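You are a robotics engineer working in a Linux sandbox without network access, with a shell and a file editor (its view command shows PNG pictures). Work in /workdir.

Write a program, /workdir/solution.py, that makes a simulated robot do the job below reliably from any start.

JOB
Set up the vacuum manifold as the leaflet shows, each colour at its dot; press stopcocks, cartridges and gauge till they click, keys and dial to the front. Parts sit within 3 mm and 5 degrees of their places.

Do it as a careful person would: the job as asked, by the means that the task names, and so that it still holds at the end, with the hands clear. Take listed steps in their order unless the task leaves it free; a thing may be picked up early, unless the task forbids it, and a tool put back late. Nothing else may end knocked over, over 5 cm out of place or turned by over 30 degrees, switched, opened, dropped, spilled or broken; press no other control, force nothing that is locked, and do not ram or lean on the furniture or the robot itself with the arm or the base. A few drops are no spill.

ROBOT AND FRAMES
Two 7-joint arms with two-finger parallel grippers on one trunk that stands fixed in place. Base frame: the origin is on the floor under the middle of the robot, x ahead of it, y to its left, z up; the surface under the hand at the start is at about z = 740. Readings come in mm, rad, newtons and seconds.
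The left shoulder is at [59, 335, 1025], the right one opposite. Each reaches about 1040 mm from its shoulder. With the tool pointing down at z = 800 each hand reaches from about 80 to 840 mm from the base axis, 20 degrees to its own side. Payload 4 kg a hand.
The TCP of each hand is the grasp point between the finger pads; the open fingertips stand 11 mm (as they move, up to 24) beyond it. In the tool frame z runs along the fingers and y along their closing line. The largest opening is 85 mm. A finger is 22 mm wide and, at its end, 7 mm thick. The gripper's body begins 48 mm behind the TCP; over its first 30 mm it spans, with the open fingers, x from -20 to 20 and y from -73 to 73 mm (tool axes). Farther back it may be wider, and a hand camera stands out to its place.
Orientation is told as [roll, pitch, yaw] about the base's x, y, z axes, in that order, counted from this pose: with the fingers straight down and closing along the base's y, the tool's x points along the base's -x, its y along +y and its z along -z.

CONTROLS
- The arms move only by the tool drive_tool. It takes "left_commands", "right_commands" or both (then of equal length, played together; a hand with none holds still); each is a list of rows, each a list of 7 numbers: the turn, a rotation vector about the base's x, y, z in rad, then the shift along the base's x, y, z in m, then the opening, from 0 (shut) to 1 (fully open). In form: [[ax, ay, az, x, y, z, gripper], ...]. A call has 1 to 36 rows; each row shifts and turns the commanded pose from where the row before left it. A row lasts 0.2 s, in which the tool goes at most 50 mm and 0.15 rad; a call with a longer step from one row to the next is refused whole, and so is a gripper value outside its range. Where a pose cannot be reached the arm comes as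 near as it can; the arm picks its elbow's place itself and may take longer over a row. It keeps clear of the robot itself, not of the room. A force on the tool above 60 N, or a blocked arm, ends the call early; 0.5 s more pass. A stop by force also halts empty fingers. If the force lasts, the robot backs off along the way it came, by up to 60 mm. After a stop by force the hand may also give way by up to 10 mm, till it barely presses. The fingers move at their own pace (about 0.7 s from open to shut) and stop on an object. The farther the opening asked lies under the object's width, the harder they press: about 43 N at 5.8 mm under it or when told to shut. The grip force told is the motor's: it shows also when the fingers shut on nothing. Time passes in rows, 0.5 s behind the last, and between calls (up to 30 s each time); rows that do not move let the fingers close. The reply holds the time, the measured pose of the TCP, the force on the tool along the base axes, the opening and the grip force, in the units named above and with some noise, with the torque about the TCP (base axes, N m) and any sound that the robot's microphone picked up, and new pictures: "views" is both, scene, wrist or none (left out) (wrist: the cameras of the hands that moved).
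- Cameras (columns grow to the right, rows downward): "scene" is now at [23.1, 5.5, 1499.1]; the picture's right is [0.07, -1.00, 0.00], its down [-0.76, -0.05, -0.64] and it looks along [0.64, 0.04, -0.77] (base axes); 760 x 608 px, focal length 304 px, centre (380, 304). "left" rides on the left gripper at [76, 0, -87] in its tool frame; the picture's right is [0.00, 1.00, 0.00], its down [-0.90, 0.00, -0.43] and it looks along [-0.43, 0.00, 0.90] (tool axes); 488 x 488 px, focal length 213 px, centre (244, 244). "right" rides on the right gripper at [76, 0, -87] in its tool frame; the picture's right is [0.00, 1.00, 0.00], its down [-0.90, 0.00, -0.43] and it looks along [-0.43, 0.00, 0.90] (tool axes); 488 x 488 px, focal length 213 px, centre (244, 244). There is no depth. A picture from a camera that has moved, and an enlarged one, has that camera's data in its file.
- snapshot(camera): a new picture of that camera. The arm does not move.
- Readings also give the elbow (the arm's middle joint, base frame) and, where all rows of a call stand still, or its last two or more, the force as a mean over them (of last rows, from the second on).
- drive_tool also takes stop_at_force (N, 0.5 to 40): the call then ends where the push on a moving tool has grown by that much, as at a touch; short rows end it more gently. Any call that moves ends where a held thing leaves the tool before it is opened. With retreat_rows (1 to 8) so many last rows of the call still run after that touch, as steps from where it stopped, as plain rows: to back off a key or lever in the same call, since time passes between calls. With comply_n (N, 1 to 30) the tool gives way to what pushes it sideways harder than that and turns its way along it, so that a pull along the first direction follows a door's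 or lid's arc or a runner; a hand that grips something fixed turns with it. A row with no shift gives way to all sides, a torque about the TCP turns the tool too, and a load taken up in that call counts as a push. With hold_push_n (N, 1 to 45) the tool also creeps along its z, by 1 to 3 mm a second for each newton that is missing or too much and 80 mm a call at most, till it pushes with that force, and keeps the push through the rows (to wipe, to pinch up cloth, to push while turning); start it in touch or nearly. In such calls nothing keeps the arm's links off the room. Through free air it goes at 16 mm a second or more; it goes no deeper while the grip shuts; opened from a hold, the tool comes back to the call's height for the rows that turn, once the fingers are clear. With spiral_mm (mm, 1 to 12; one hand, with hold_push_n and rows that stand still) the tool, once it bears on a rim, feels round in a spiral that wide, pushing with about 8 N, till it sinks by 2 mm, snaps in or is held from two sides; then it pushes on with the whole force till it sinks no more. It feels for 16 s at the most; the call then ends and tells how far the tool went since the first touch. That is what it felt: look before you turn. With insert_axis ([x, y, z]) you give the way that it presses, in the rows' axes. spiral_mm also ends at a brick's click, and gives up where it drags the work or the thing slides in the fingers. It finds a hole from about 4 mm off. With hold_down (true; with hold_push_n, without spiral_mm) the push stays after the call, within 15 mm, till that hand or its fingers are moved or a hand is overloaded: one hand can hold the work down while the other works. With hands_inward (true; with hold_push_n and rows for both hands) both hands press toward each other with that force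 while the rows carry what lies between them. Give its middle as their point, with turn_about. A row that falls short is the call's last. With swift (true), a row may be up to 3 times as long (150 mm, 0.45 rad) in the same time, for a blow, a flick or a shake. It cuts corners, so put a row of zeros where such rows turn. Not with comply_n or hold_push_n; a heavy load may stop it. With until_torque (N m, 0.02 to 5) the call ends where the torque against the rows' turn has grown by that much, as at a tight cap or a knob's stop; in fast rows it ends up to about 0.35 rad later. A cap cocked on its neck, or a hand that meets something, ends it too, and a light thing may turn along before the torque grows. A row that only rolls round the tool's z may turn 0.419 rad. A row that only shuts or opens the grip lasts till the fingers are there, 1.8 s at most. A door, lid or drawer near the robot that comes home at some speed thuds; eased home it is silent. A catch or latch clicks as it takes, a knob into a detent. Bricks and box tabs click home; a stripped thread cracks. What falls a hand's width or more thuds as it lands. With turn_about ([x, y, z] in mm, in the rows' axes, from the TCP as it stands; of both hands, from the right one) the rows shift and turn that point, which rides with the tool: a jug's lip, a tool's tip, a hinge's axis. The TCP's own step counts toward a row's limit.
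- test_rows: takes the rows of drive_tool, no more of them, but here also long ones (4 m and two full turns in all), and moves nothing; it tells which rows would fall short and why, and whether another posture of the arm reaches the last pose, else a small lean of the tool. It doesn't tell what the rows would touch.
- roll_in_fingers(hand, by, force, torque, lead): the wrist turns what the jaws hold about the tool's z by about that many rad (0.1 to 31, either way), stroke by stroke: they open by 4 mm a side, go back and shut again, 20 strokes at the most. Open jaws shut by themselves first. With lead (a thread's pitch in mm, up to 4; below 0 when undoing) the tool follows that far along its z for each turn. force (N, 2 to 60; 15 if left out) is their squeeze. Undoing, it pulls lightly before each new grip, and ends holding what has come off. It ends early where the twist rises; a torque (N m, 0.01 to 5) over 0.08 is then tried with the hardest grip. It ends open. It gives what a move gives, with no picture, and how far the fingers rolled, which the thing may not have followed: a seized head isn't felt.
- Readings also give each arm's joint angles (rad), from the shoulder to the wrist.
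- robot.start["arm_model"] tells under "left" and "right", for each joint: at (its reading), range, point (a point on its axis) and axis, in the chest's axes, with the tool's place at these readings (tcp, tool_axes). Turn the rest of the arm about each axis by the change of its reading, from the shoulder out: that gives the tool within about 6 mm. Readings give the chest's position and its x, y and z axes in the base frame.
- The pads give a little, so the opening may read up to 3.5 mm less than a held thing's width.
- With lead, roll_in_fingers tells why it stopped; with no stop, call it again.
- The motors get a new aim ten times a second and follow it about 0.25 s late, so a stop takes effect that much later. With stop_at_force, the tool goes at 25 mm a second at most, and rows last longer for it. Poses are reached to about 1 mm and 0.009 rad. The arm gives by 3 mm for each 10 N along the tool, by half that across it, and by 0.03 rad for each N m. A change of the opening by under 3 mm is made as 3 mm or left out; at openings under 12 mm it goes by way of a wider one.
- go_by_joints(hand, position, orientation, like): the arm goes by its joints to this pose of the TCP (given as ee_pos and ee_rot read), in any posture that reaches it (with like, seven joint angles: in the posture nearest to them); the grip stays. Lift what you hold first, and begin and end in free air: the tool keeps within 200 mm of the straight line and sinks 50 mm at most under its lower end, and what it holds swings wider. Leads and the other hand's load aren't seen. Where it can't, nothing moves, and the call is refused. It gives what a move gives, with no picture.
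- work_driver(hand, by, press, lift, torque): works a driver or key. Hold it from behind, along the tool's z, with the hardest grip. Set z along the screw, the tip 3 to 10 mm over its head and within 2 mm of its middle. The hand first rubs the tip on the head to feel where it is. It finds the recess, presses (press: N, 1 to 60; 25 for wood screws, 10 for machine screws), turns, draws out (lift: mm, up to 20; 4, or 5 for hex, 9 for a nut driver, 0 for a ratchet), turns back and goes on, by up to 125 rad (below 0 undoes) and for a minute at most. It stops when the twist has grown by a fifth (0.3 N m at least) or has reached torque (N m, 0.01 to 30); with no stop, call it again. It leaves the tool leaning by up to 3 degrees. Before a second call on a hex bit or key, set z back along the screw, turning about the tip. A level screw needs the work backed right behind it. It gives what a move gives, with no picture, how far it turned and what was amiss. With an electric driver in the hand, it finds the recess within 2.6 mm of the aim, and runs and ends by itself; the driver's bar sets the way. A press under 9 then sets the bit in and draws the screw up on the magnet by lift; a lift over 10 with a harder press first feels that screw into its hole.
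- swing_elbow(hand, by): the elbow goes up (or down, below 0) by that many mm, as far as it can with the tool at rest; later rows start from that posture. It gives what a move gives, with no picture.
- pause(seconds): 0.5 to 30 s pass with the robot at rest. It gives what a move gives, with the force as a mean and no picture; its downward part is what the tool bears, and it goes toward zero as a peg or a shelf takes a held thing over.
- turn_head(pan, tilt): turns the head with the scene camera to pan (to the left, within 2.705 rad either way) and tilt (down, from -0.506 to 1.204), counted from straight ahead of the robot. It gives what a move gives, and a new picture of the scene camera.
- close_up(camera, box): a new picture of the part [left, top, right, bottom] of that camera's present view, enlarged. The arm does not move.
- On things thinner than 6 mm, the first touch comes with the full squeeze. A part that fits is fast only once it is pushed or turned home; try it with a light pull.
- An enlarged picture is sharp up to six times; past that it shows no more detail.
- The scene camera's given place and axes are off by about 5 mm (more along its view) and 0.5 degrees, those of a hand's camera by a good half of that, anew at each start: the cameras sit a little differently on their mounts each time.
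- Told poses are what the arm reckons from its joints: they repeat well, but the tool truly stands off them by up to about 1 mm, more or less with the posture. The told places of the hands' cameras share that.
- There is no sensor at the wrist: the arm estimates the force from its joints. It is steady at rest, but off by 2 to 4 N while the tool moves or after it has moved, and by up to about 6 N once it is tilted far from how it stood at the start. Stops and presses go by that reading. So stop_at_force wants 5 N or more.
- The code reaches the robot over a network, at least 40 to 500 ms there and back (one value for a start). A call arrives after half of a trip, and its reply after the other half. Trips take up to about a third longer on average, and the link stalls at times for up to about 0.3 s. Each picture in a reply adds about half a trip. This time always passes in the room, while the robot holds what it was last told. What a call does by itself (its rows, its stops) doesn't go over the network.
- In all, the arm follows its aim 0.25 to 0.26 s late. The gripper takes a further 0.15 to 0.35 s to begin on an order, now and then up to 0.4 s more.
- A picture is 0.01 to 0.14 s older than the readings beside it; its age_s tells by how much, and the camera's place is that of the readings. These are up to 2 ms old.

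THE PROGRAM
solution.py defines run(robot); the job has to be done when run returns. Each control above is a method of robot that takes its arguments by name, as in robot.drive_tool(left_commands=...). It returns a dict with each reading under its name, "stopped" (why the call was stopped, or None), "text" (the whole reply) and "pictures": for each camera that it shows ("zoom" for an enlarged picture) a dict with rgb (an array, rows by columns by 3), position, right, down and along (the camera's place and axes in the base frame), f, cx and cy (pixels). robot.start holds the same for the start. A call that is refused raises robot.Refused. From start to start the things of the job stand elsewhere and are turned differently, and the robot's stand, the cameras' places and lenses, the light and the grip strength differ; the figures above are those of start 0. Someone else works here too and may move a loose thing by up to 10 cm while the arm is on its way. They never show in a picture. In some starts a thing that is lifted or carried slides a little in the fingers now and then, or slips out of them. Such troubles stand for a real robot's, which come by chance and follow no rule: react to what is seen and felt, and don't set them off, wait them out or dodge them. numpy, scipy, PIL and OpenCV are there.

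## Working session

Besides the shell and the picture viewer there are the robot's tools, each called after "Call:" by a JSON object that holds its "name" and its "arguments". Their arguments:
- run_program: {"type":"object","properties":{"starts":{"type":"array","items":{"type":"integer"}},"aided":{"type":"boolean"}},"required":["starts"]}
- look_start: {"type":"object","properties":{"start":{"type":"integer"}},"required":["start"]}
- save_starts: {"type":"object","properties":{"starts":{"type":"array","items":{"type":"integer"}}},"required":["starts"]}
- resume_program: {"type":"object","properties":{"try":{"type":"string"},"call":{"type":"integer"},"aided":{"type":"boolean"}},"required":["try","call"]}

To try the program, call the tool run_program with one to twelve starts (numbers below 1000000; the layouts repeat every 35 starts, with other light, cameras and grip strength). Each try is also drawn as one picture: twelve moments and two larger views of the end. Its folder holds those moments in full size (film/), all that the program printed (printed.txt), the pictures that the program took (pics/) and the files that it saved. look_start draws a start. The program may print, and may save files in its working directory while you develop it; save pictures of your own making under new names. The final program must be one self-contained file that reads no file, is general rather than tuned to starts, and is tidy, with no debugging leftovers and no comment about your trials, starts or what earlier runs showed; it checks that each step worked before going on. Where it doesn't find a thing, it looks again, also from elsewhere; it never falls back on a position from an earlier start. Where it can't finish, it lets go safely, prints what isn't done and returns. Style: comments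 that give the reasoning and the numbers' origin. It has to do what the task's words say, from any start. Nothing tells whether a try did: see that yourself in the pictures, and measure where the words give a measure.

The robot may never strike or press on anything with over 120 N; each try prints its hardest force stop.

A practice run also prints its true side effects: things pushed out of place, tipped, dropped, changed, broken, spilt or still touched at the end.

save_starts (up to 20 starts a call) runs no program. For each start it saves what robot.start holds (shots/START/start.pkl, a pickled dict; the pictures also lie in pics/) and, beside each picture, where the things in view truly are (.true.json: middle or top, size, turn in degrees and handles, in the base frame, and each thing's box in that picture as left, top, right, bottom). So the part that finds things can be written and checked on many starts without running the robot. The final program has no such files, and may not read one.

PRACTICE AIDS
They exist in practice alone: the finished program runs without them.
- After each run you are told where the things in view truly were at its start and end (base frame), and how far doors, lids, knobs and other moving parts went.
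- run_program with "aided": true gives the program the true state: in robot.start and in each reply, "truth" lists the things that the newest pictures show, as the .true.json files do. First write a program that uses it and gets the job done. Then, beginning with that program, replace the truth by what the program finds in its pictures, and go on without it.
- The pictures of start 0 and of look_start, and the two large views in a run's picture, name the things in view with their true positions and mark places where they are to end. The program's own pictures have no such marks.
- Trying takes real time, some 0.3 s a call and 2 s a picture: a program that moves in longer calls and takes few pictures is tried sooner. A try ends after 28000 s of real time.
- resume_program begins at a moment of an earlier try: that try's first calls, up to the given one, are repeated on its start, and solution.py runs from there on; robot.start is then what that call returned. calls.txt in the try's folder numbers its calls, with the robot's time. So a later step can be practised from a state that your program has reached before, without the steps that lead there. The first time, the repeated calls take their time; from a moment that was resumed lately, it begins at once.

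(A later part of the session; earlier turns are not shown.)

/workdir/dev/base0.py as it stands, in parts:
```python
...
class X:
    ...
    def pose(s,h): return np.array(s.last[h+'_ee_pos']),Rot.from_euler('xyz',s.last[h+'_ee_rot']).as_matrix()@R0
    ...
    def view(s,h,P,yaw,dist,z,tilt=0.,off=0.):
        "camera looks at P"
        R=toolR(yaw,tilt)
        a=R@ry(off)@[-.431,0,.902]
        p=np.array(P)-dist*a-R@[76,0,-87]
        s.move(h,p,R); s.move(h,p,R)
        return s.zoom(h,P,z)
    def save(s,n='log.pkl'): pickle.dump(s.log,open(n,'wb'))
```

View /tmp/m1.png

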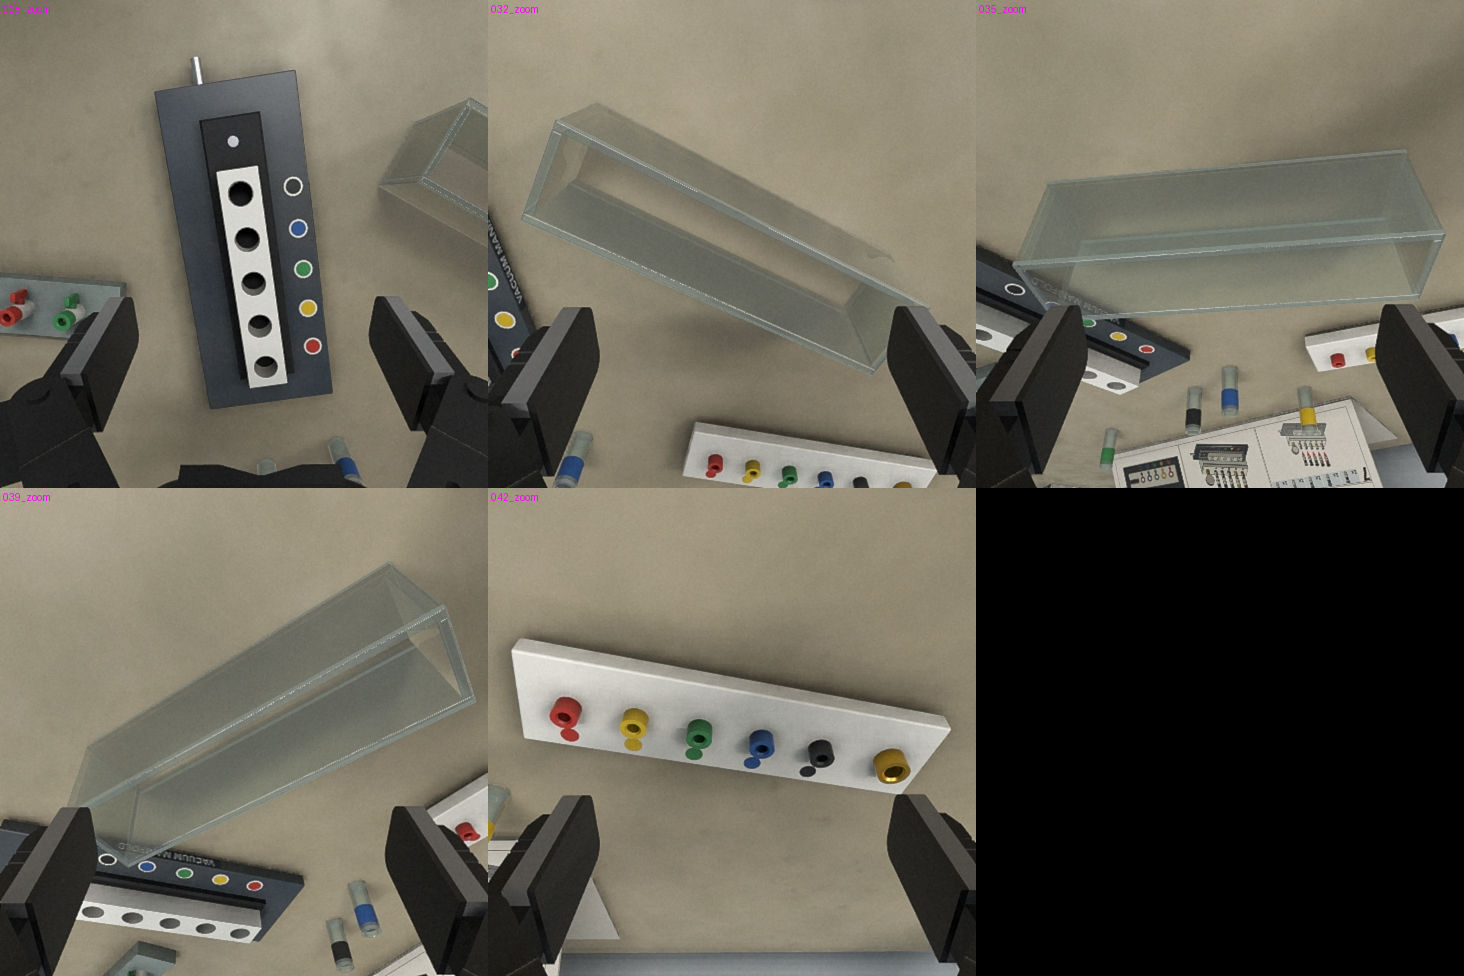

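View /tmp/m2.png

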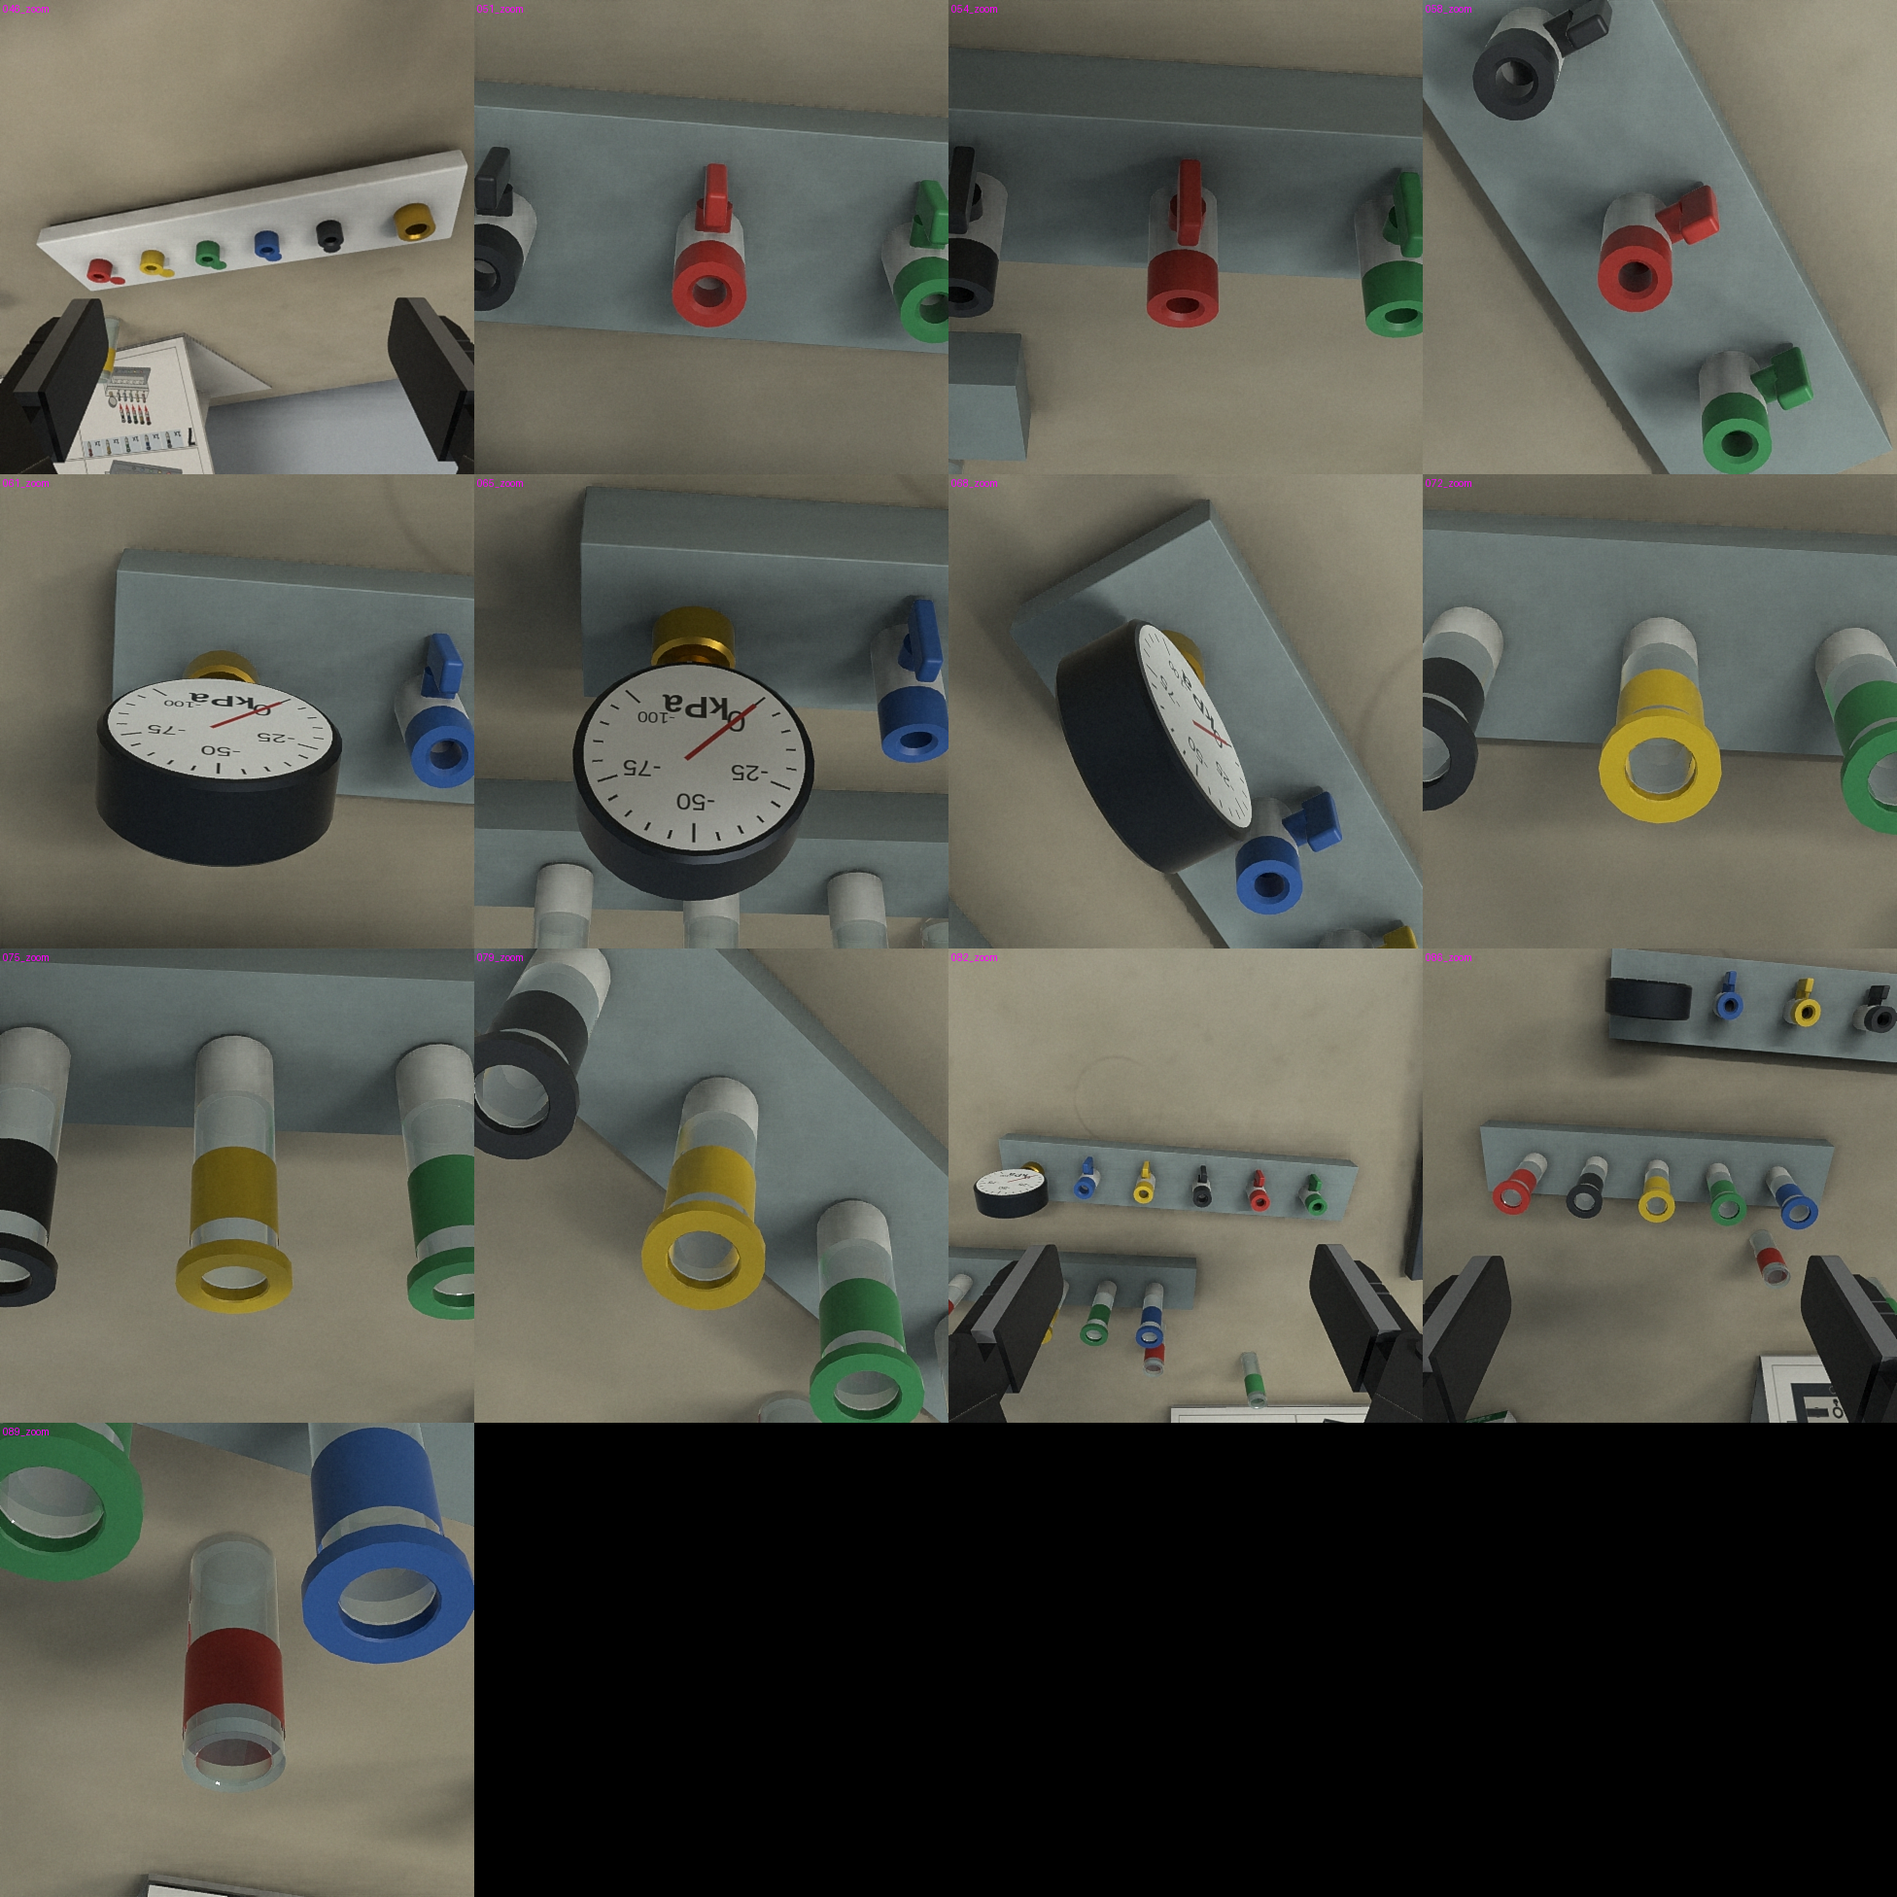

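```bash
cd /workdir; cat > dev/meas.py <<'EOF'
import pickle,numpy as np,cv2,json
from PIL import Image
def load(run,n,cam='zoom'):
    c=json.load(open(f'runs/{run}/pics/{n:03d}_{cam}.json')); c={k:np.array(v) for k,v in c.items()}
    c['rgb']=np.array(Image.open(f'runs/{run}/pics/{n:03d}_{cam}.png').convert('RGB')); return c
def ray(c,u,v):
    d=c['along']+c['right']*(u-c['cx'])/c['f']+c['down']*(v-c['cy'])/c['f']; return d/np.linalg.norm(d)
def tri(obs):
    A=np.zeros((3,3));b=np.zeros(3)
    for c,u,v in obs:
        d=ray(c,u,v);M=np.eye(3)-np.outer(d,d);A+=M;b+=M@c['position']
    return np.linalg.solve(A,b)
def onz(c,u,v,z):
    d=ray(c,u,v);return c['position']+d*(z-c['position'][2])/d[2]
def proj(c,P):
    d=P-c['position'];z=d@c['along'];return c['cx']+c['f']*(d@c['right'])/z,c['cy']+c['f']*(d@c['down'])/z
def frame(c0,yaw):
    a=np.radians(yaw);R=np.array([[np.cos(a),-np.sin(a),0],[np.sin(a),np.cos(a),0],[0,0,1]]);return lambda P:(P-np.array([c0[0],c0[1],740]))@R
EOF
python3 - <<'EOF'
import sys;sys.path.insert(0,'dev')
from meas import *
r='003_start0'
A=load(r,25);B=load(r,28);C=load(r,8);D=load(r,11);E=load(r,4)
F=frame([551,89],-172)
np.set_printoptions(precision=1,suppress=True)
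print('dot k',F(tri([(A,1760-1464,184),(B,293,186),(C,727-488,166),(D,1182-976,178)])))
print('dot r',F(tri([(A,1766-1464,301),(B,312,346),(C,858-488,261),(D,1356-976,207)])))
print('hole k',F(tri([(A,1702-1464,211),(B,240,194),(C,692-488,221),(D,1172-976,242)])))
print('hole r',F(tri([(A,1724-1464,325),(B,265,367),(C,831-488,311),(D,1349-976,268)])))
print('vac',F(tri([(A,1693-1464,145),(B,233,141),(C,650-488,183),(D,1123-976,225)])))
for u,v in ((155,91),(295,70),(332,393),(210,409)): print('plate',F(onz(B,u,v,752)))
for u,v in ((200,121),(260,112),(289,372),(241,379)): print('gasket',F(onz(B,u,v,757)))
for u,v in ((217,171),(257,166),(287,383),(249,387)): print('rack',F(onz(B,u,v,779)))
print('barb',F(onz(B,195,57,746)))
F=frame([776,379],77)
A=load(r,42);B=load(r,46)
for u,v in ((564-488,715-488),(633-488,725-488),(699-488,737-488),(762-488,747-488),(822-488,757-488),(893-488,770-488)): print('port',F(onz(A,u,v,768)),F(onz(A,u,v,766)))
for u,v in ((511-488,650-488),(950-488,729-488),(903-488,794-488),(524-488,738-488)): print('corner',F(onz(A,u,v,758)))
for u,v in ((570-488,734-488),(808-488,772-488)): print('dot',F(onz(A,u,v,758)))
EOF
```

```text
dot k [ 37.8 -42.3  12.9]
dot r [-97.4 -43.4  13. ]
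hole k [37.4 -0.4 36.8]
hole r [-98.4  -1.5  35.8]
vac [77.1 -0.3 20.1]
plate [125.   53.5  12. ]
plate [125.5 -54.2  12. ]
plate [-141.5  -55.9   12. ]
plate [-142.2   51.9   12. ]
gasket [97.6 22.3 17. ]
gasket [ 97.8 -23.7  17. ]
gasket [-114.2  -20.7   17. ]
gasket [-115.    20.5   17. ]
rack [57.3 13.4 39. ]
rack [ 56.9 -15.3  39. ]
rack [-110.7  -16.8   39. ]
rack [-110.1   13.1   39. ]
barb [147.2  19.9   6. ]
port [-84.2   6.   28. ] [-84.8   4.1  26. ]
port [-51.6   6.8  28. ] [-51.8   4.9  26. ]
port [-18.9   6.   28. ] [-18.6   4.1  26. ]
port [13.8  6.2 28. ] [14.4  4.3 26. ]
port [46.4  6.  28. ] [47.5  4.1 26. ]
port [87.5  5.  28. ] [89.1  3.  26. ]
corner [-108.9   30.8   18. ]
corner [109.5  31.4  18. ]
corner [111.6 -23.3  18. ]
corner [-108.9  -25.    18. ]
dot [-84.9 -16.5  18. ]
dot [ 48.3 -17.1  18. ]
```

```bash
cd /workdir; cat > dev/eng0.py <<'EOF'
import numpy as np, cv2
from collections import namedtuple
from scipy.spatial.transform import Rotation
from scipy.optimize import least_squares
EYE=np.eye(3)
def turn(v): return Rotation.from_rotvec(v).as_matrix()
def about_z(a): return turn([0,0,a])
def unit(v): return v/np.linalg.norm(v,axis=-1,keepdims=True)
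class Pose:
    def __init__(s,p=(0,0,0),R=EYE): s.p=np.array(p,float); s.R=np.array(R,float)
    def __matmul__(s,o):
        return Pose(s.p+s.R@o.p,s.R@o.R) if isinstance(o,Pose) else np.asarray(o,float)@s.R.T+s.p
    def inv(s): return Pose(-s.p@s.R,s.R.T)
    def nudged(s,d): return s@Pose(d[:3],turn(d[3:]))
    @property
    def yaw(s): return np.arctan2(s.R[1,0],s.R[0,0])
Solid=namedtuple('Solid','pose half round colour glass')
def box(x0,x1,y0,y1,z0,z1,colour,glass=False):
    lo,hi=np.array([x0,y0,z0],float),np.array([x1,y1,z1],float)
    return Solid(Pose((lo+hi)/2),abs(hi-lo)/2,False,np.array(colour,float),glass)
def cyl(x,y,z0,z1,r,colour,glass=False):
    return Solid(Pose([x,y,(z0+z1)/2]),np.array([r,r,(z1-z0)/2]),True,np.array(colour,float),glass)
def cyl_y(x,z,y0,y1,r,colour):
    return Solid(Pose([x,(y0+y1)/2,z],turn([np.pi/2,0,0])),np.array([r,r,(y1-y0)/2]),True,np.array(colour,float),False)
def placed(model,pose): return [s._replace(pose=pose@s.pose) for s in model]
TABLE=np.array([150,140,115.]); GLASS=(110,130,130)
def cast(solids,eye,rays):
    depth=np.full(len(rays),np.inf); colour=np.tile(TABLE,(len(rays),1)); panes=[]
    for s in solids:
        o=s.pose.inv()@eye; d=rays@s.pose.R; d=np.where(abs(d)<1e-9,1e-9,d)
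        a,b=(-s.half-o)/d,(s.half-o)/d
        near,far=np.minimum(a,b),np.maximum(a,b)
        if s.round:
            A=(d[:,:2]**2).sum(1); B=d[:,:2]@o[:2]; disc=B*B-A*(o[:2]@o[:2]-s.half[0]**2)
            root=np.sqrt(np.maximum(disc,0))
            near[:,:2]=np.where(disc>0,(-B-root)/A,np.inf)[:,None]; far[:,:2]=((-B+root)/A)[:,None]
        t=near.max(1); hit=(t<far.min(1))&(t>0)
        if s.glass: panes.append(np.where(hit,t,np.inf)); continue
        hit&=t<depth
        face=near[hit].argmax(1)
        up=abs(s.pose.R[2,face])
        if s.round: up=np.where(face==2,up,0)
        depth[hit]=t[hit]; colour[hit]=s.colour*(0.7+0.3*up)[:,None]
    for t in panes:
        colour[t<depth]+=0.35*(GLASS-colour[t<depth])
    return depth,colour
def outline(s,eye,step):
    "normalised points, tangents"
    U,T=[],[]
    def line(at,axis):
        n=int(min(2*s.half[axis]/step,60))
        if n>=1:
            u=np.tile(np.array(at,float),(n,1)); u[:,axis]=((np.arange(n)+.5)/n*2-1)*max(0,1-1/s.half[axis])
            U.append(u);T.append(np.tile(EYE[axis],(n,1)))
    if s.round:
        n=int(np.clip(2*np.pi*s.half[0]/step,16,90)); a=np.arange(n)*2*np.pi/n
        for z in (1,-1) if s.half[2]>.3 else (1,):
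            U.append(np.c_[np.cos(a),np.sin(a),np.full(n,z)]);T.append(np.c_[-np.sin(a),np.cos(a),0*a])
        o=s.pose.inv()@eye; rho=np.hypot(*o[:2])
        if rho>s.half[0]:
            for sg in (1,-1):
                a=np.arctan2(o[1],o[0])+sg*np.arccos(s.half[0]/rho); line([np.cos(a),np.sin(a),0],2)
    else:
        for axis in range(3):
            for a in (1,-1):
                for b in (1,-1): line(np.roll([0,a,b],axis),axis)
    return np.vstack(U),np.vstack(T)
class View:
    def __init__(s,c):
        s.rgb=cv2.GaussianBlur(np.asarray(c['rgb'],np.float32),(0,0),0.8)
        u,_,vt=np.linalg.svd(np.array([c['right'],c['down'],c['along']]).T)
        s.told=Pose(c['position'],u@vt); s.pose=s.told
        s.f=float(c['f']); s.c=np.array([c['cx'],c['cy']],float)-.5
    def pixel(s,P):
        q=s.pose.inv()@P; return s.c+s.f*q[...,:2]/np.maximum(q[...,2:],1)
    def rays(s,px):
        q=(px-s.c)/s.f; return unit(np.concatenate([q,np.ones_like(q[...,:1])],-1))@s.pose.R.T
    def at(s,px):
        return cv2.remap(s.rgb,px[...,0].astype(np.float32),px[...,1].astype(np.float32),cv2.INTER_LINEAR,borderMode=cv2.BORDER_REPLICATE)
    def inside(s,px,m=3):
        return (px>m).all(-1)&(px<np.array(s.rgb.shape[1::-1])-1-m).all(-1)
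def expected(view,model,pose,others=()):
    sol=placed(model,pose); eye=view.pose.p
    mmpp=np.linalg.norm(pose.p-eye)/view.f
    I,U,P,T=[],[],[],[]
    for i,s in enumerate(sol):
        u,t=outline(s,eye,4*mmpp); I+=[i]*len(u);U.append(u);P.append(s.pose@(u*s.half));T.append(t@s.pose.R.T)
    I=np.array(I);U,P,T=map(np.vstack,(U,P,T))
    px=view.pixel(P); t=view.pixel(P+.01*T)-px; t=unit(t+1e-12); n=np.c_[-t[:,1],t[:,0]]
    d,c=cast(sol+list(others),eye,view.rays(np.vstack([px+1.5*n,px-1.5*n])))
    d=d.reshape(2,-1);c=c.reshape(2,-1,3); con=c[0]-c[1]; dist=np.linalg.norm(P-eye,axis=1)
    ok=view.inside(px)&(d.min(0)>dist-1-5*mmpp)&(np.linalg.norm(con,axis=1)>14)
    return dict(I=I[ok],U=U[ok],P=P[ok],px=px[ok],n=n[ok],con=con[ok])
def measure(view,e,r):
    k=np.arange(-r-1,r+2); n=e['n']; t=np.c_[n[:,1],-n[:,0]]
    g=e['px'][:,None]+k[None,:,None]*n[:,None]
    prof=sum(view.at(g+j*t[:,None]) for j in(-1.2,0,1.2))/3
    v=np.einsum('nkc,nc->nk',prof,unit(e['con'])); g=(v[:,2:]-v[:,:-2])/2; k=k[1:-1]
    peak=(g[:,1:-1]>=g[:,:-2])&(g[:,1:-1]>=g[:,2:])
    j=(np.where(peak,np.sqrt(np.maximum(g[:,1:-1],0)),0)*np.exp(-.5*(k[1:-1]/(.6*r))**2)).argmax(1)+1
    i=np.arange(len(j)); a,b,c=g[i,j-1],g[i,j],g[i,j+1]
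    off=k[j]+np.clip(.5*(a-c)/np.minimum(a-2*b+c,-1e-6),-.5,.5)
    ok=peak[i,j-1]&(b>np.maximum(1.2,.04*np.linalg.norm(e['con'],axis=1)))
    q=e['px']+off[:,None]*n
    N=unit(np.cross(view.rays(q),view.rays(q+t)))@view.pose.R
    return ok,N,off,q,b
def draw(view,es,scale=2):
    im=cv2.resize(np.clip(view.rgb,0,255).astype(np.uint8),None,fx=scale,fy=scale,interpolation=cv2.INTER_CUBIC)
    for e,col in es:
        for p in e: cv2.circle(im,tuple(np.round((p+.5)*scale-.5).astype(int)),1,col,-1)
    return im
EOF
cat > dev/dims.py <<'EOF'
import sys;sys.path.insert(0,'dev')
from eng0 import *
from meas import load
from PIL import Image
COL=dict(red=(180,45,40),yellow=(195,155,25),green=(50,125,70),blue=(45,80,150),black=(38,38,38))
WHITE=(205,203,195);SLATE=(62,66,72);DARK=(35,34,34);BRASS=(150,110,25);GREY=(120,132,130)
def bundle(items,dims,free,cam0=None,fitcam=True,radii=(14,10,6,4,3,3),out='/tmp/m.png',cols=3,sc=1.5,camprior=1):
    "items: list of (views, modelfn, pose, freemask)"
    dims=dict(dims); cam=np.zeros(6) if cam0 is None else np.array(cam0); poses=[it[2] for it in items]
    for r in radii:
        M=[]
        for k,(views,fn,_,fm) in enumerate(items):
            for v in views:
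                v.pose=v.told.nudged(cam); e=expected(v,fn(dims),poses[k]); ok,N,off,q,b=measure(v,e,r)
                M.append((k,v,e['I'][ok],e['U'][ok],N[ok],q[ok],e))
        def unpack(x):
            d=dict(dims); d.update({n:dims[n]+x[i] for i,n in enumerate(free)}); o=len(free)
            c=cam+x[o:o+6]*fitcam; o+=6
            return d,c,[p.nudged(x[o+6*k:o+6*k+6]*items[k][3]) for k,p in enumerate(poses)]
        def res(x,per=False):
            d,c,ps=unpack(x); R=[]; ms=[it[1](d) for it in items]
            for k,v,I,U,N,_,_ in M:
                m=ms[k]; C=np.array([s.pose.p for s in m])[I];H=np.array([s.half for s in m])[I];Q=np.array([s.pose.R for s in m])[I]
                P=v.told.nudged(c).inv()@(ps[k]@(C+np.einsum('nij,nj->ni',Q,U*H)))
                R.append((P*N).sum(1)/P[:,2]*v.f)
            if per: return R
            return np.concatenate(R+[x*.3,camprior*c/np.array([1,1,1,.003,.003,.003])])
        s=least_squares(res,np.zeros(len(free)+6+6*len(items)),loss='cauchy',f_scale=max(.5,r/6),max_nfev=12,x_scale='jac')
        rr=res(s.x,True); dims,cam,poses=unpack(s.x)
    print('med abs px',[round(float(np.median(abs(a))),2) for a in rr])
    print({n:round(float(dims[n]),2) for n in free}); print('cam',np.round(cam[:3],2),np.round(np.degrees(cam[3:]),3))
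    for p in poses: print(np.round(p.p,2),round(np.degrees(p.yaw),2),np.round(np.degrees(p.R[2,:2]),2))
    ims=[draw(m[1],[(m[6]['px'],(255,0,255))],sc) for m in M]
    while len(ims)%cols: ims.append(0*ims[0])
    Image.fromarray(np.vstack([np.hstack(ims[i:i+cols]) for i in range(0,len(ims),cols)])).save(out)
    return dims,cam,poses
ORDER=['red','yellow','green','blue','black']
def base(d):
    m=[box(-d['L'],d['L'],-d['W'],d['W'],0,d['h'],SLATE),box(-d['gl'],d['gl'],-d['gw'],d['gw'],d['h'],d['gh'],DARK),
       box(d['r0'],d['r1'],-d['rw'],d['rw'],d['gh'],d['rh'],WHITE),cyl(d['vx'],0,d['gh'],d['gh']+.1,d['vr'],(120,120,125))]
    for i,c in enumerate(ORDER):
        x=d['x0']+i*d['pitch']
        m+=[cyl(x,0,d['rh'],d['rh']+.05,d['hr'],(70,70,68)),cyl(x,d['dy'],d['h'],d['dh'],d['wr'],WHITE),cyl(x,d['dy'],d['h'],d['dh']+.05,d['cr'],COL[c])]
    return m
def plate(d):
    m=[box(-d['pl'],d['pl'],-d['pw'],d['pw'],d['p0'],d['p1'],WHITE),cyl(d['gx'],0,d['p1'],d['gz'],d['gr'],BRASS)]
    for i,c in enumerate(ORDER):
        x=d['px0']+i*d['ppitch']
        m+=[cyl(x,0,d['p1'],d['pz'],d['pr'],COL[c]),cyl(x,d['pdy'],d['p1'],d['p1']+.2,d['pdr'],COL[c])]
    return m
def chamber(d):
    l,w,t,h=d['cl'],d['cw'],d['ct'],d['ch']
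    return [box(-l,l,s*w,s*(w-t),0,h,GLASS,True) for s in(1,-1)]+[box(s*l,s*(l-t),-w+t,w-t,0,h,GLASS,True) for s in(1,-1)]
D=dict(L=134,W=55,h=12,gl=107,gw=23,gh=17,r0=-103,r1=66,rw=15,rh=39,vx=86,vr=4,x0=-88,pitch=34,hr=10,dy=-43,dh=12.3,wr=8,cr=6.5,
  pl=113,pw=29,p0=6,p1=18,gx=89,gz=28,gr=10,px0=-86,ppitch=34,pz=26,pr=7,pdy=-19,pdr=5,cl=113,cw=29,ct=4,ch=70)
if __name__=='__main__':
    V=lambda *n:[View(load('003_start0',i)) for i in n]
    flat=np.array([1,1,0,0,0,1]); flatz=np.array([1,1,1,0,0,1])
    a=np.radians(-172)
    pb=Pose([551-10*np.cos(a),89-10*np.sin(a),740],about_z(a))
    d,cam,ps=bundle([(V(4,8,11,25,28,35,39),base,pb,flatz)],D,'L W h gl gw gh r0 r1 rw vx vr x0 pitch hr dy dh wr cr'.split(),out='/tmp/m1.png')
    d,cam,ps=bundle([(V(42,46,32),plate,Pose([776,379,740],about_z(np.radians(77))),flatz)],d,'pl pw p0 p1 gx gr px0 ppitch pz pr pdy pdr'.split(),cam0=cam,fitcam=False,out='/tmp/m2.png',radii=(20,14,10,6,4,3,3))
    d,cam,ps=bundle([(V(32,35,39),chamber,Pose([534,310,740],about_z(np.radians(-118))),flatz)],d,'cl cw ct'.split(),cam0=cam,fitcam=False,out='/tmp/m3.png')
EOF
time python3 dev/dims.py
```

```text
med abs px [0.17, 0.13, 0.16, 0.33, 0.13, 0.32, 0.27]
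{'L': 134.71, 'W': 54.85, 'h': 13.74, 'gl': 107.3, 'gw': 23.4, 'gh': 20.97, 'r0': -104.38, 'r1': 65.99, 'rw': 15.14, 'vx': 87.91, 'vr': 4.01, 'x0': -88.34, 'pitch': 34.05, 'hr': 9.11, 'dy': -41.99, 'dh': 14.43, 'wr': 7.94, 'cr': 5.42}
cam [-2.45  1.78 -3.48] [-0.036 -0.047  0.371]
[560.85  88.93 740.66] -171.89 [0. 0.]
med abs px [0.19, 0.16, 0.71]
{'pl': 112.67, 'pw': 29.16, 'p0': 6.07, 'p1': 16.3, 'gx': 89.94, 'gr': 8.61, 'px0': -88.19, 'ppitch': 34.04, 'pz': 25.58, 'pr': 6.52, 'pdy': -20.61, 'pdr': 4.77}
cam [-2.45  1.78 -3.48] [-0.036 -0.047  0.371]
[776.34 378.25 741.29] 76.68 [0. 0.]
med abs px [0.3, 0.62, 0.43]
{'cl': 113.2, 'cw': 26.8, 'ct': -0.01}
cam [-2.45  1.78 -3.48] [-0.036 -0.047  0.371]
[532.85 310.35 739.18] -118.27 [0. 0.]
real	0m7.593s
user	0m10.053s
sys	0m0.143s
```

View /tmp/m1.png

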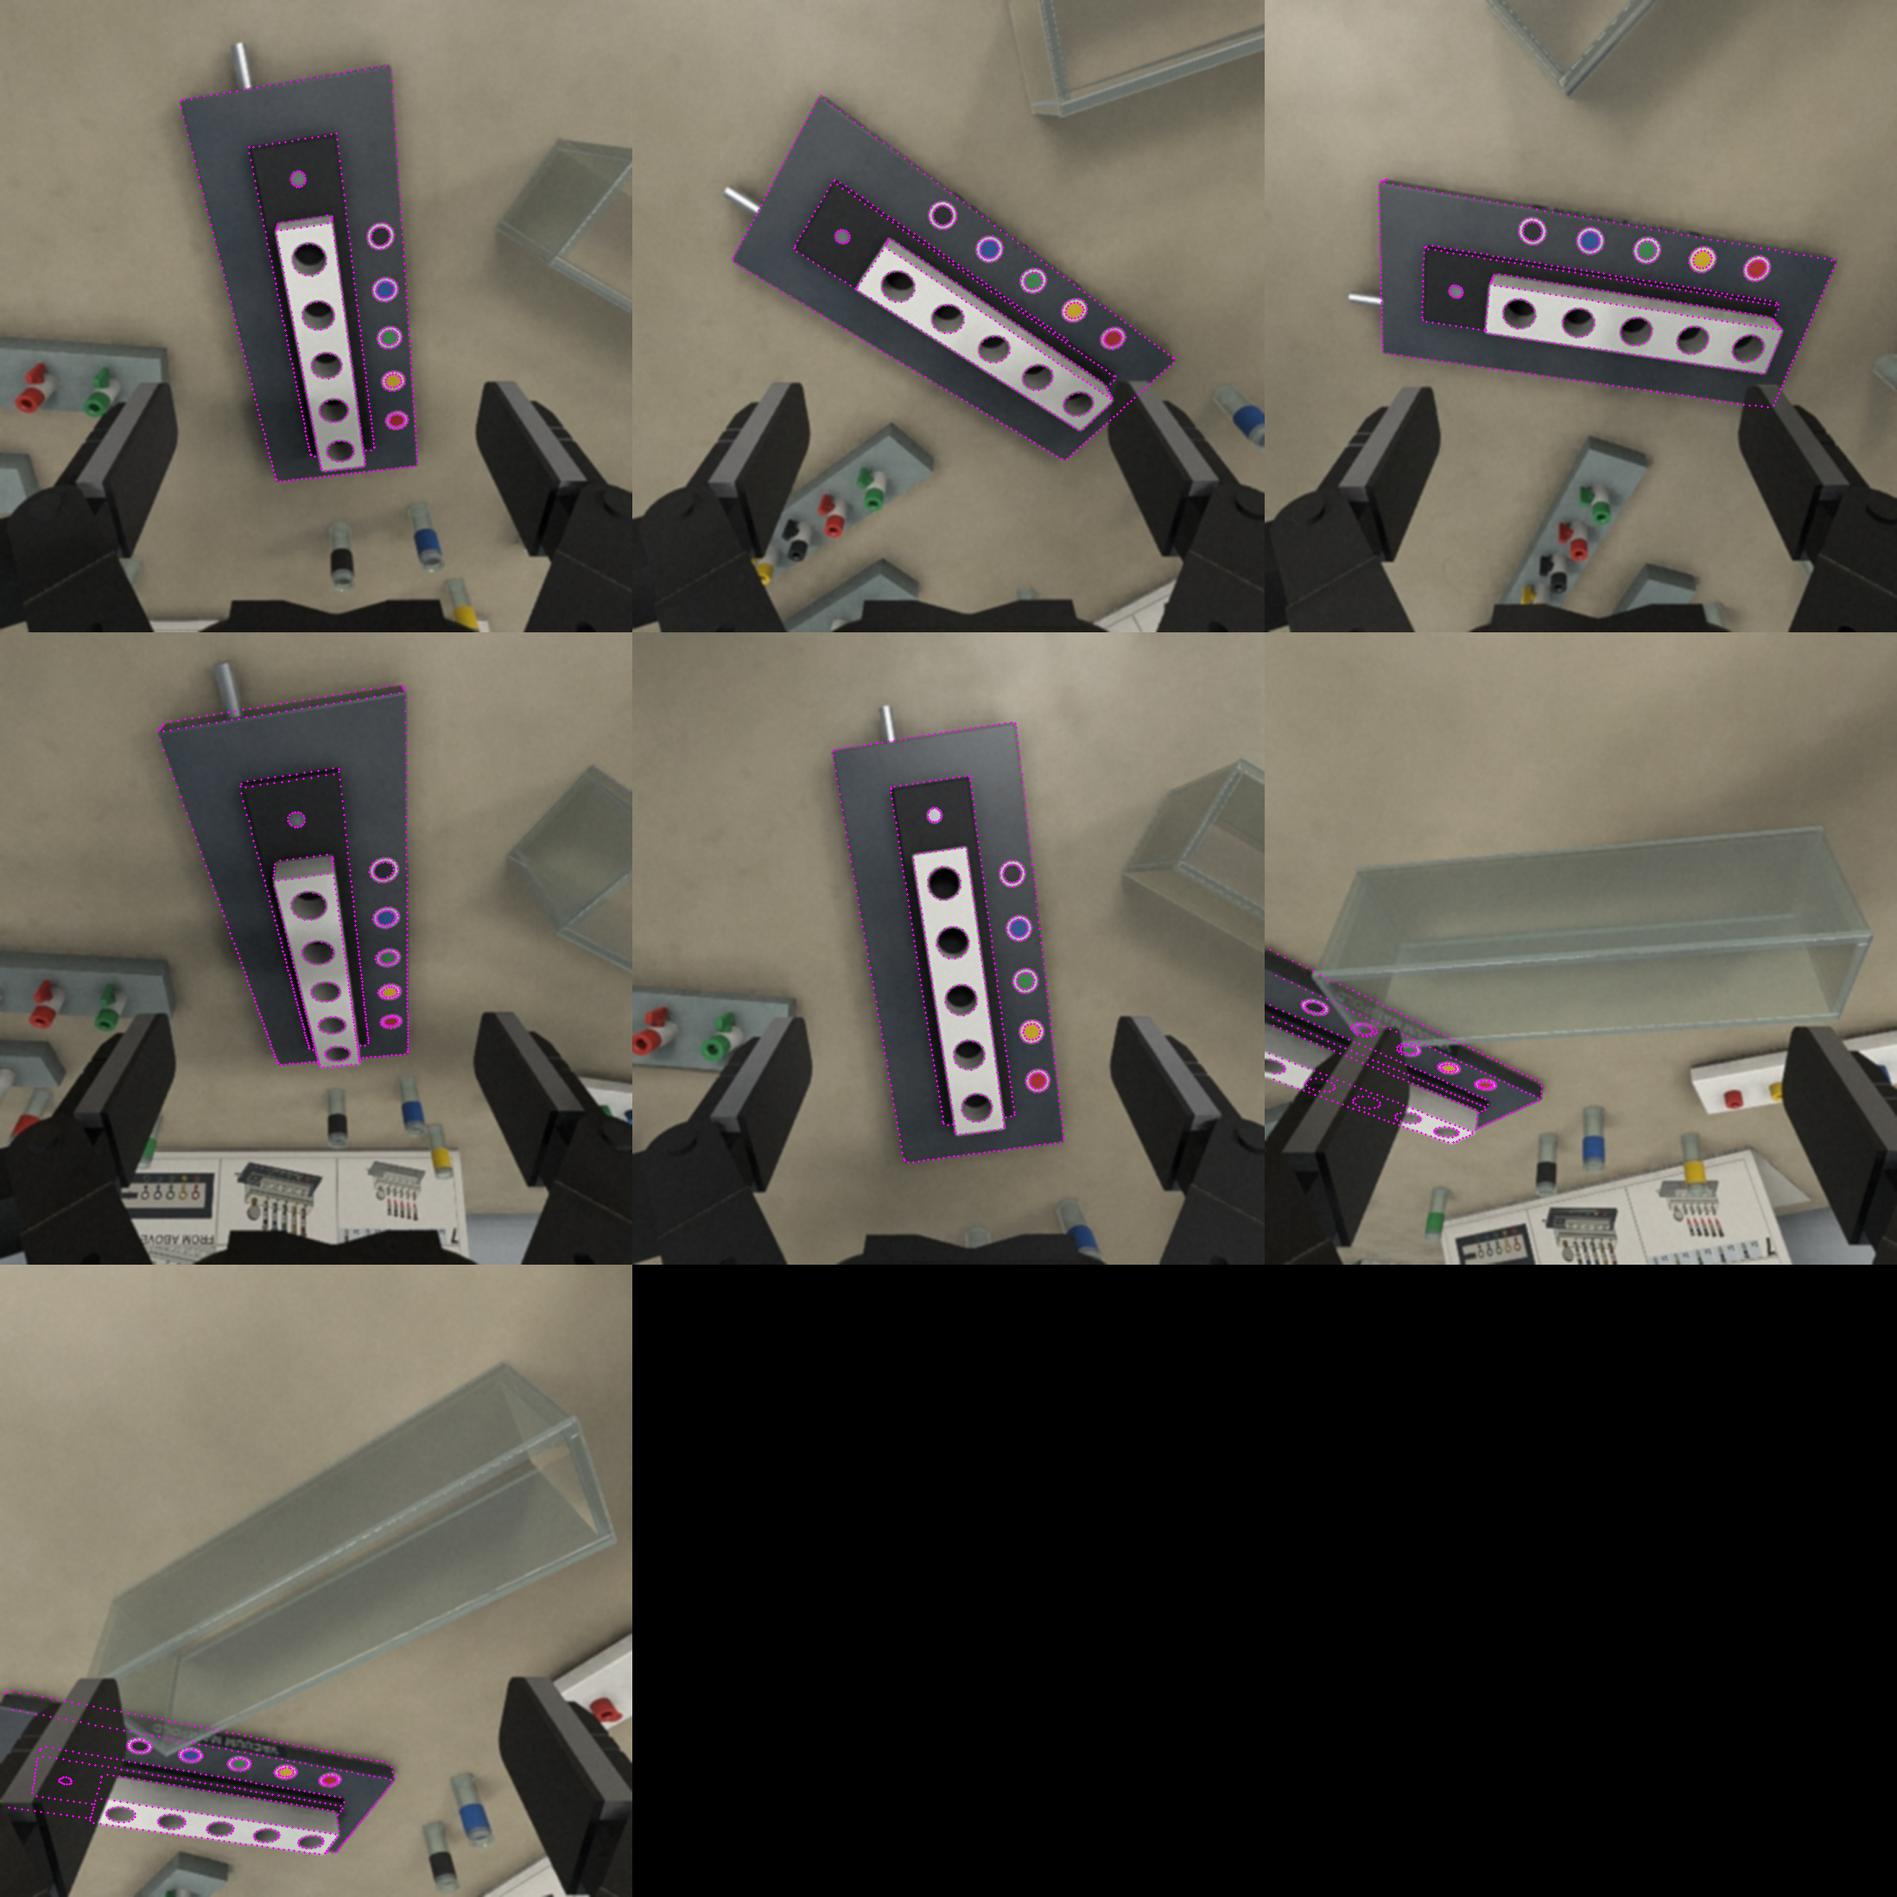

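```bash
cd /workdir; python3 -c "
from PIL import Image;import numpy as np
Image.fromarray(np.vstack([np.array(Image.open(f'/tmp/m{i}.png')) for i in (2,3)])).resize((1800,1200)).save('/tmp/m.png')"
```

```text
(no output)
```

View /tmp/m.png

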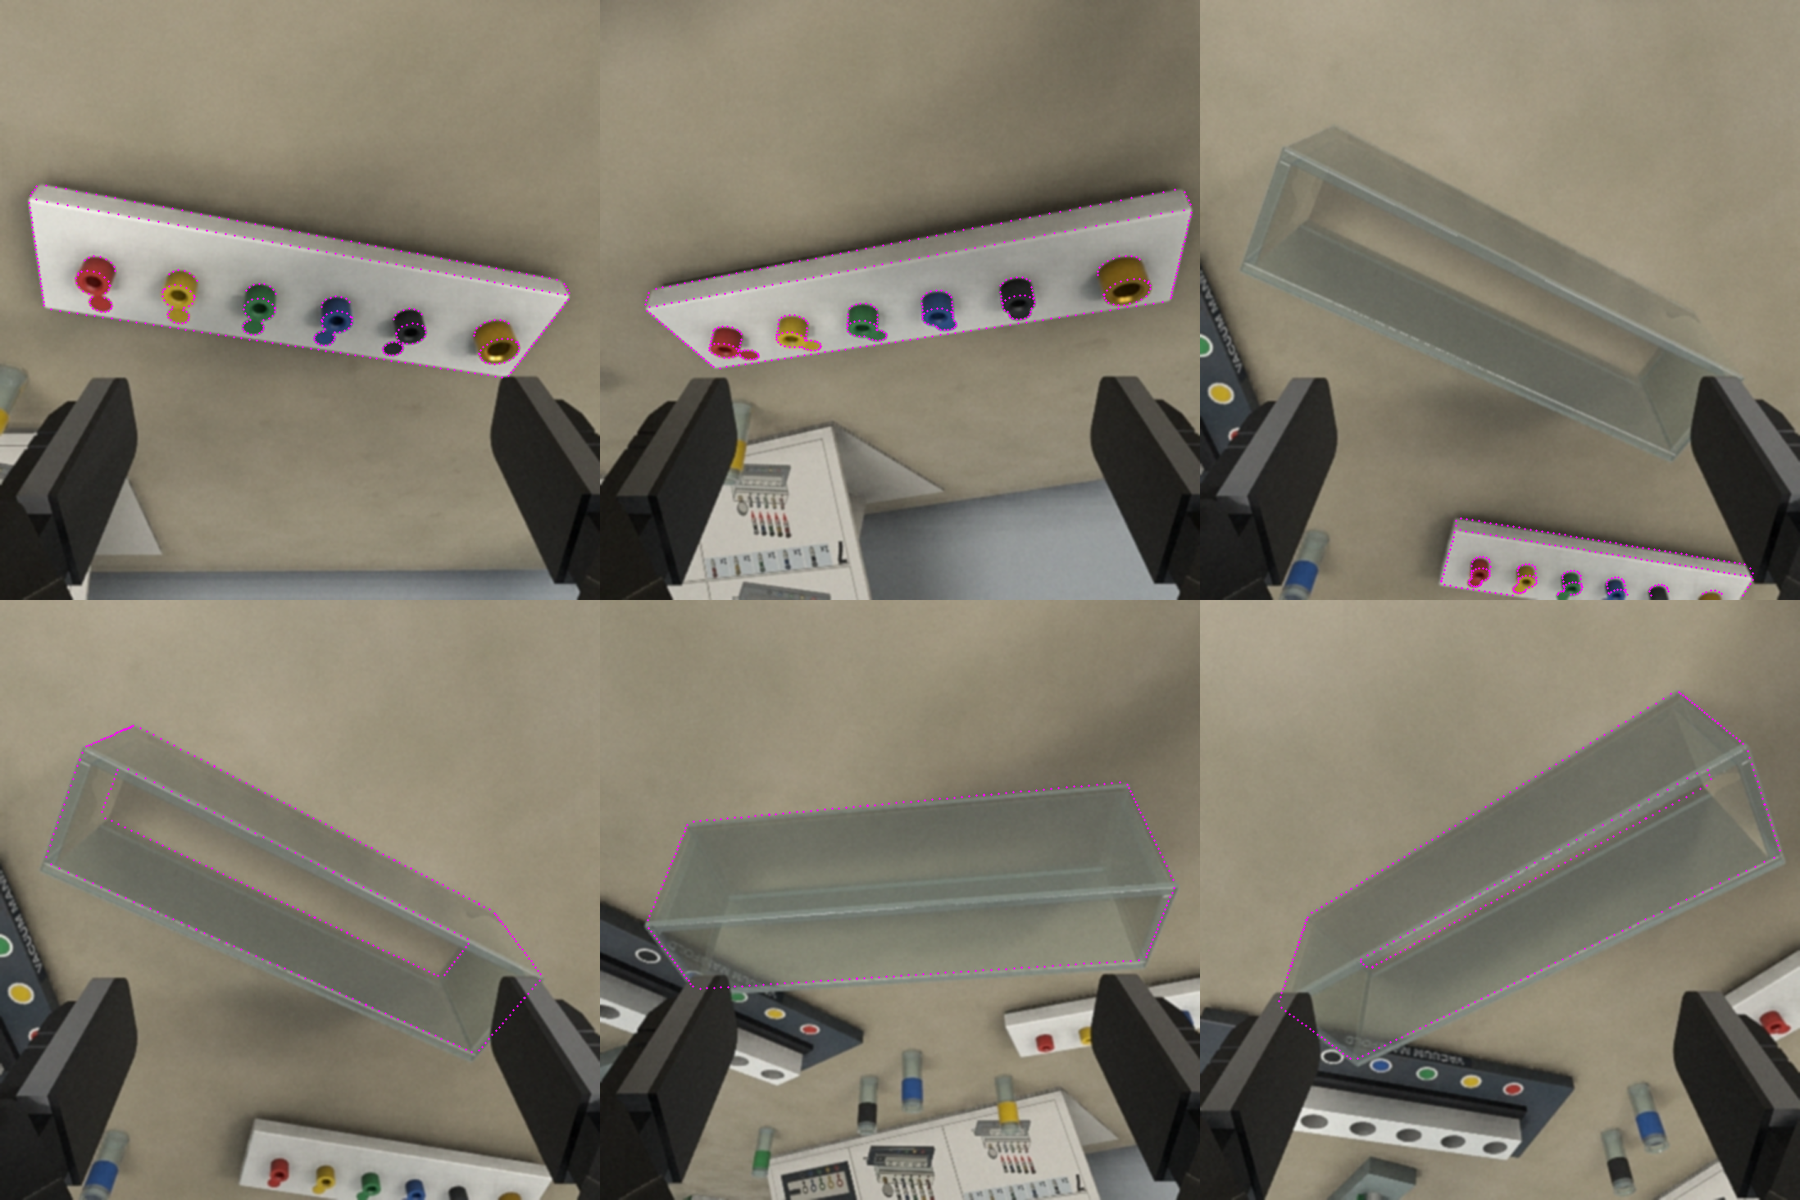

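```bash
cd /workdir; python3 - <<'EOF'
import sys;sys.path.insert(0,'dev')
from meas import *
import pickle
def ch(rgb):
    a=cv2.GaussianBlur(rgb.astype(np.float32),(0,0),1.0)+5
    c=np.log(a[...,2]*a[...,1]/a[...,0]**2)
    return np.clip((c-np.median(c))*500+60,0,255).astype(np.uint8)
ims=[ch(load('003_start0',n)['rgb']) for n in (32,35,39)]
top=np.hstack(ims)
ims=[ch(pickle.load(open(f'shots/{s}/start.pkl','rb'))['pictures']['left']['rgb']) for s in (4,5,11)]
Image.fromarray(np.vstack([top,np.hstack(ims)])).save('/tmp/m.png')
EOF
```

```text
(no output)
```

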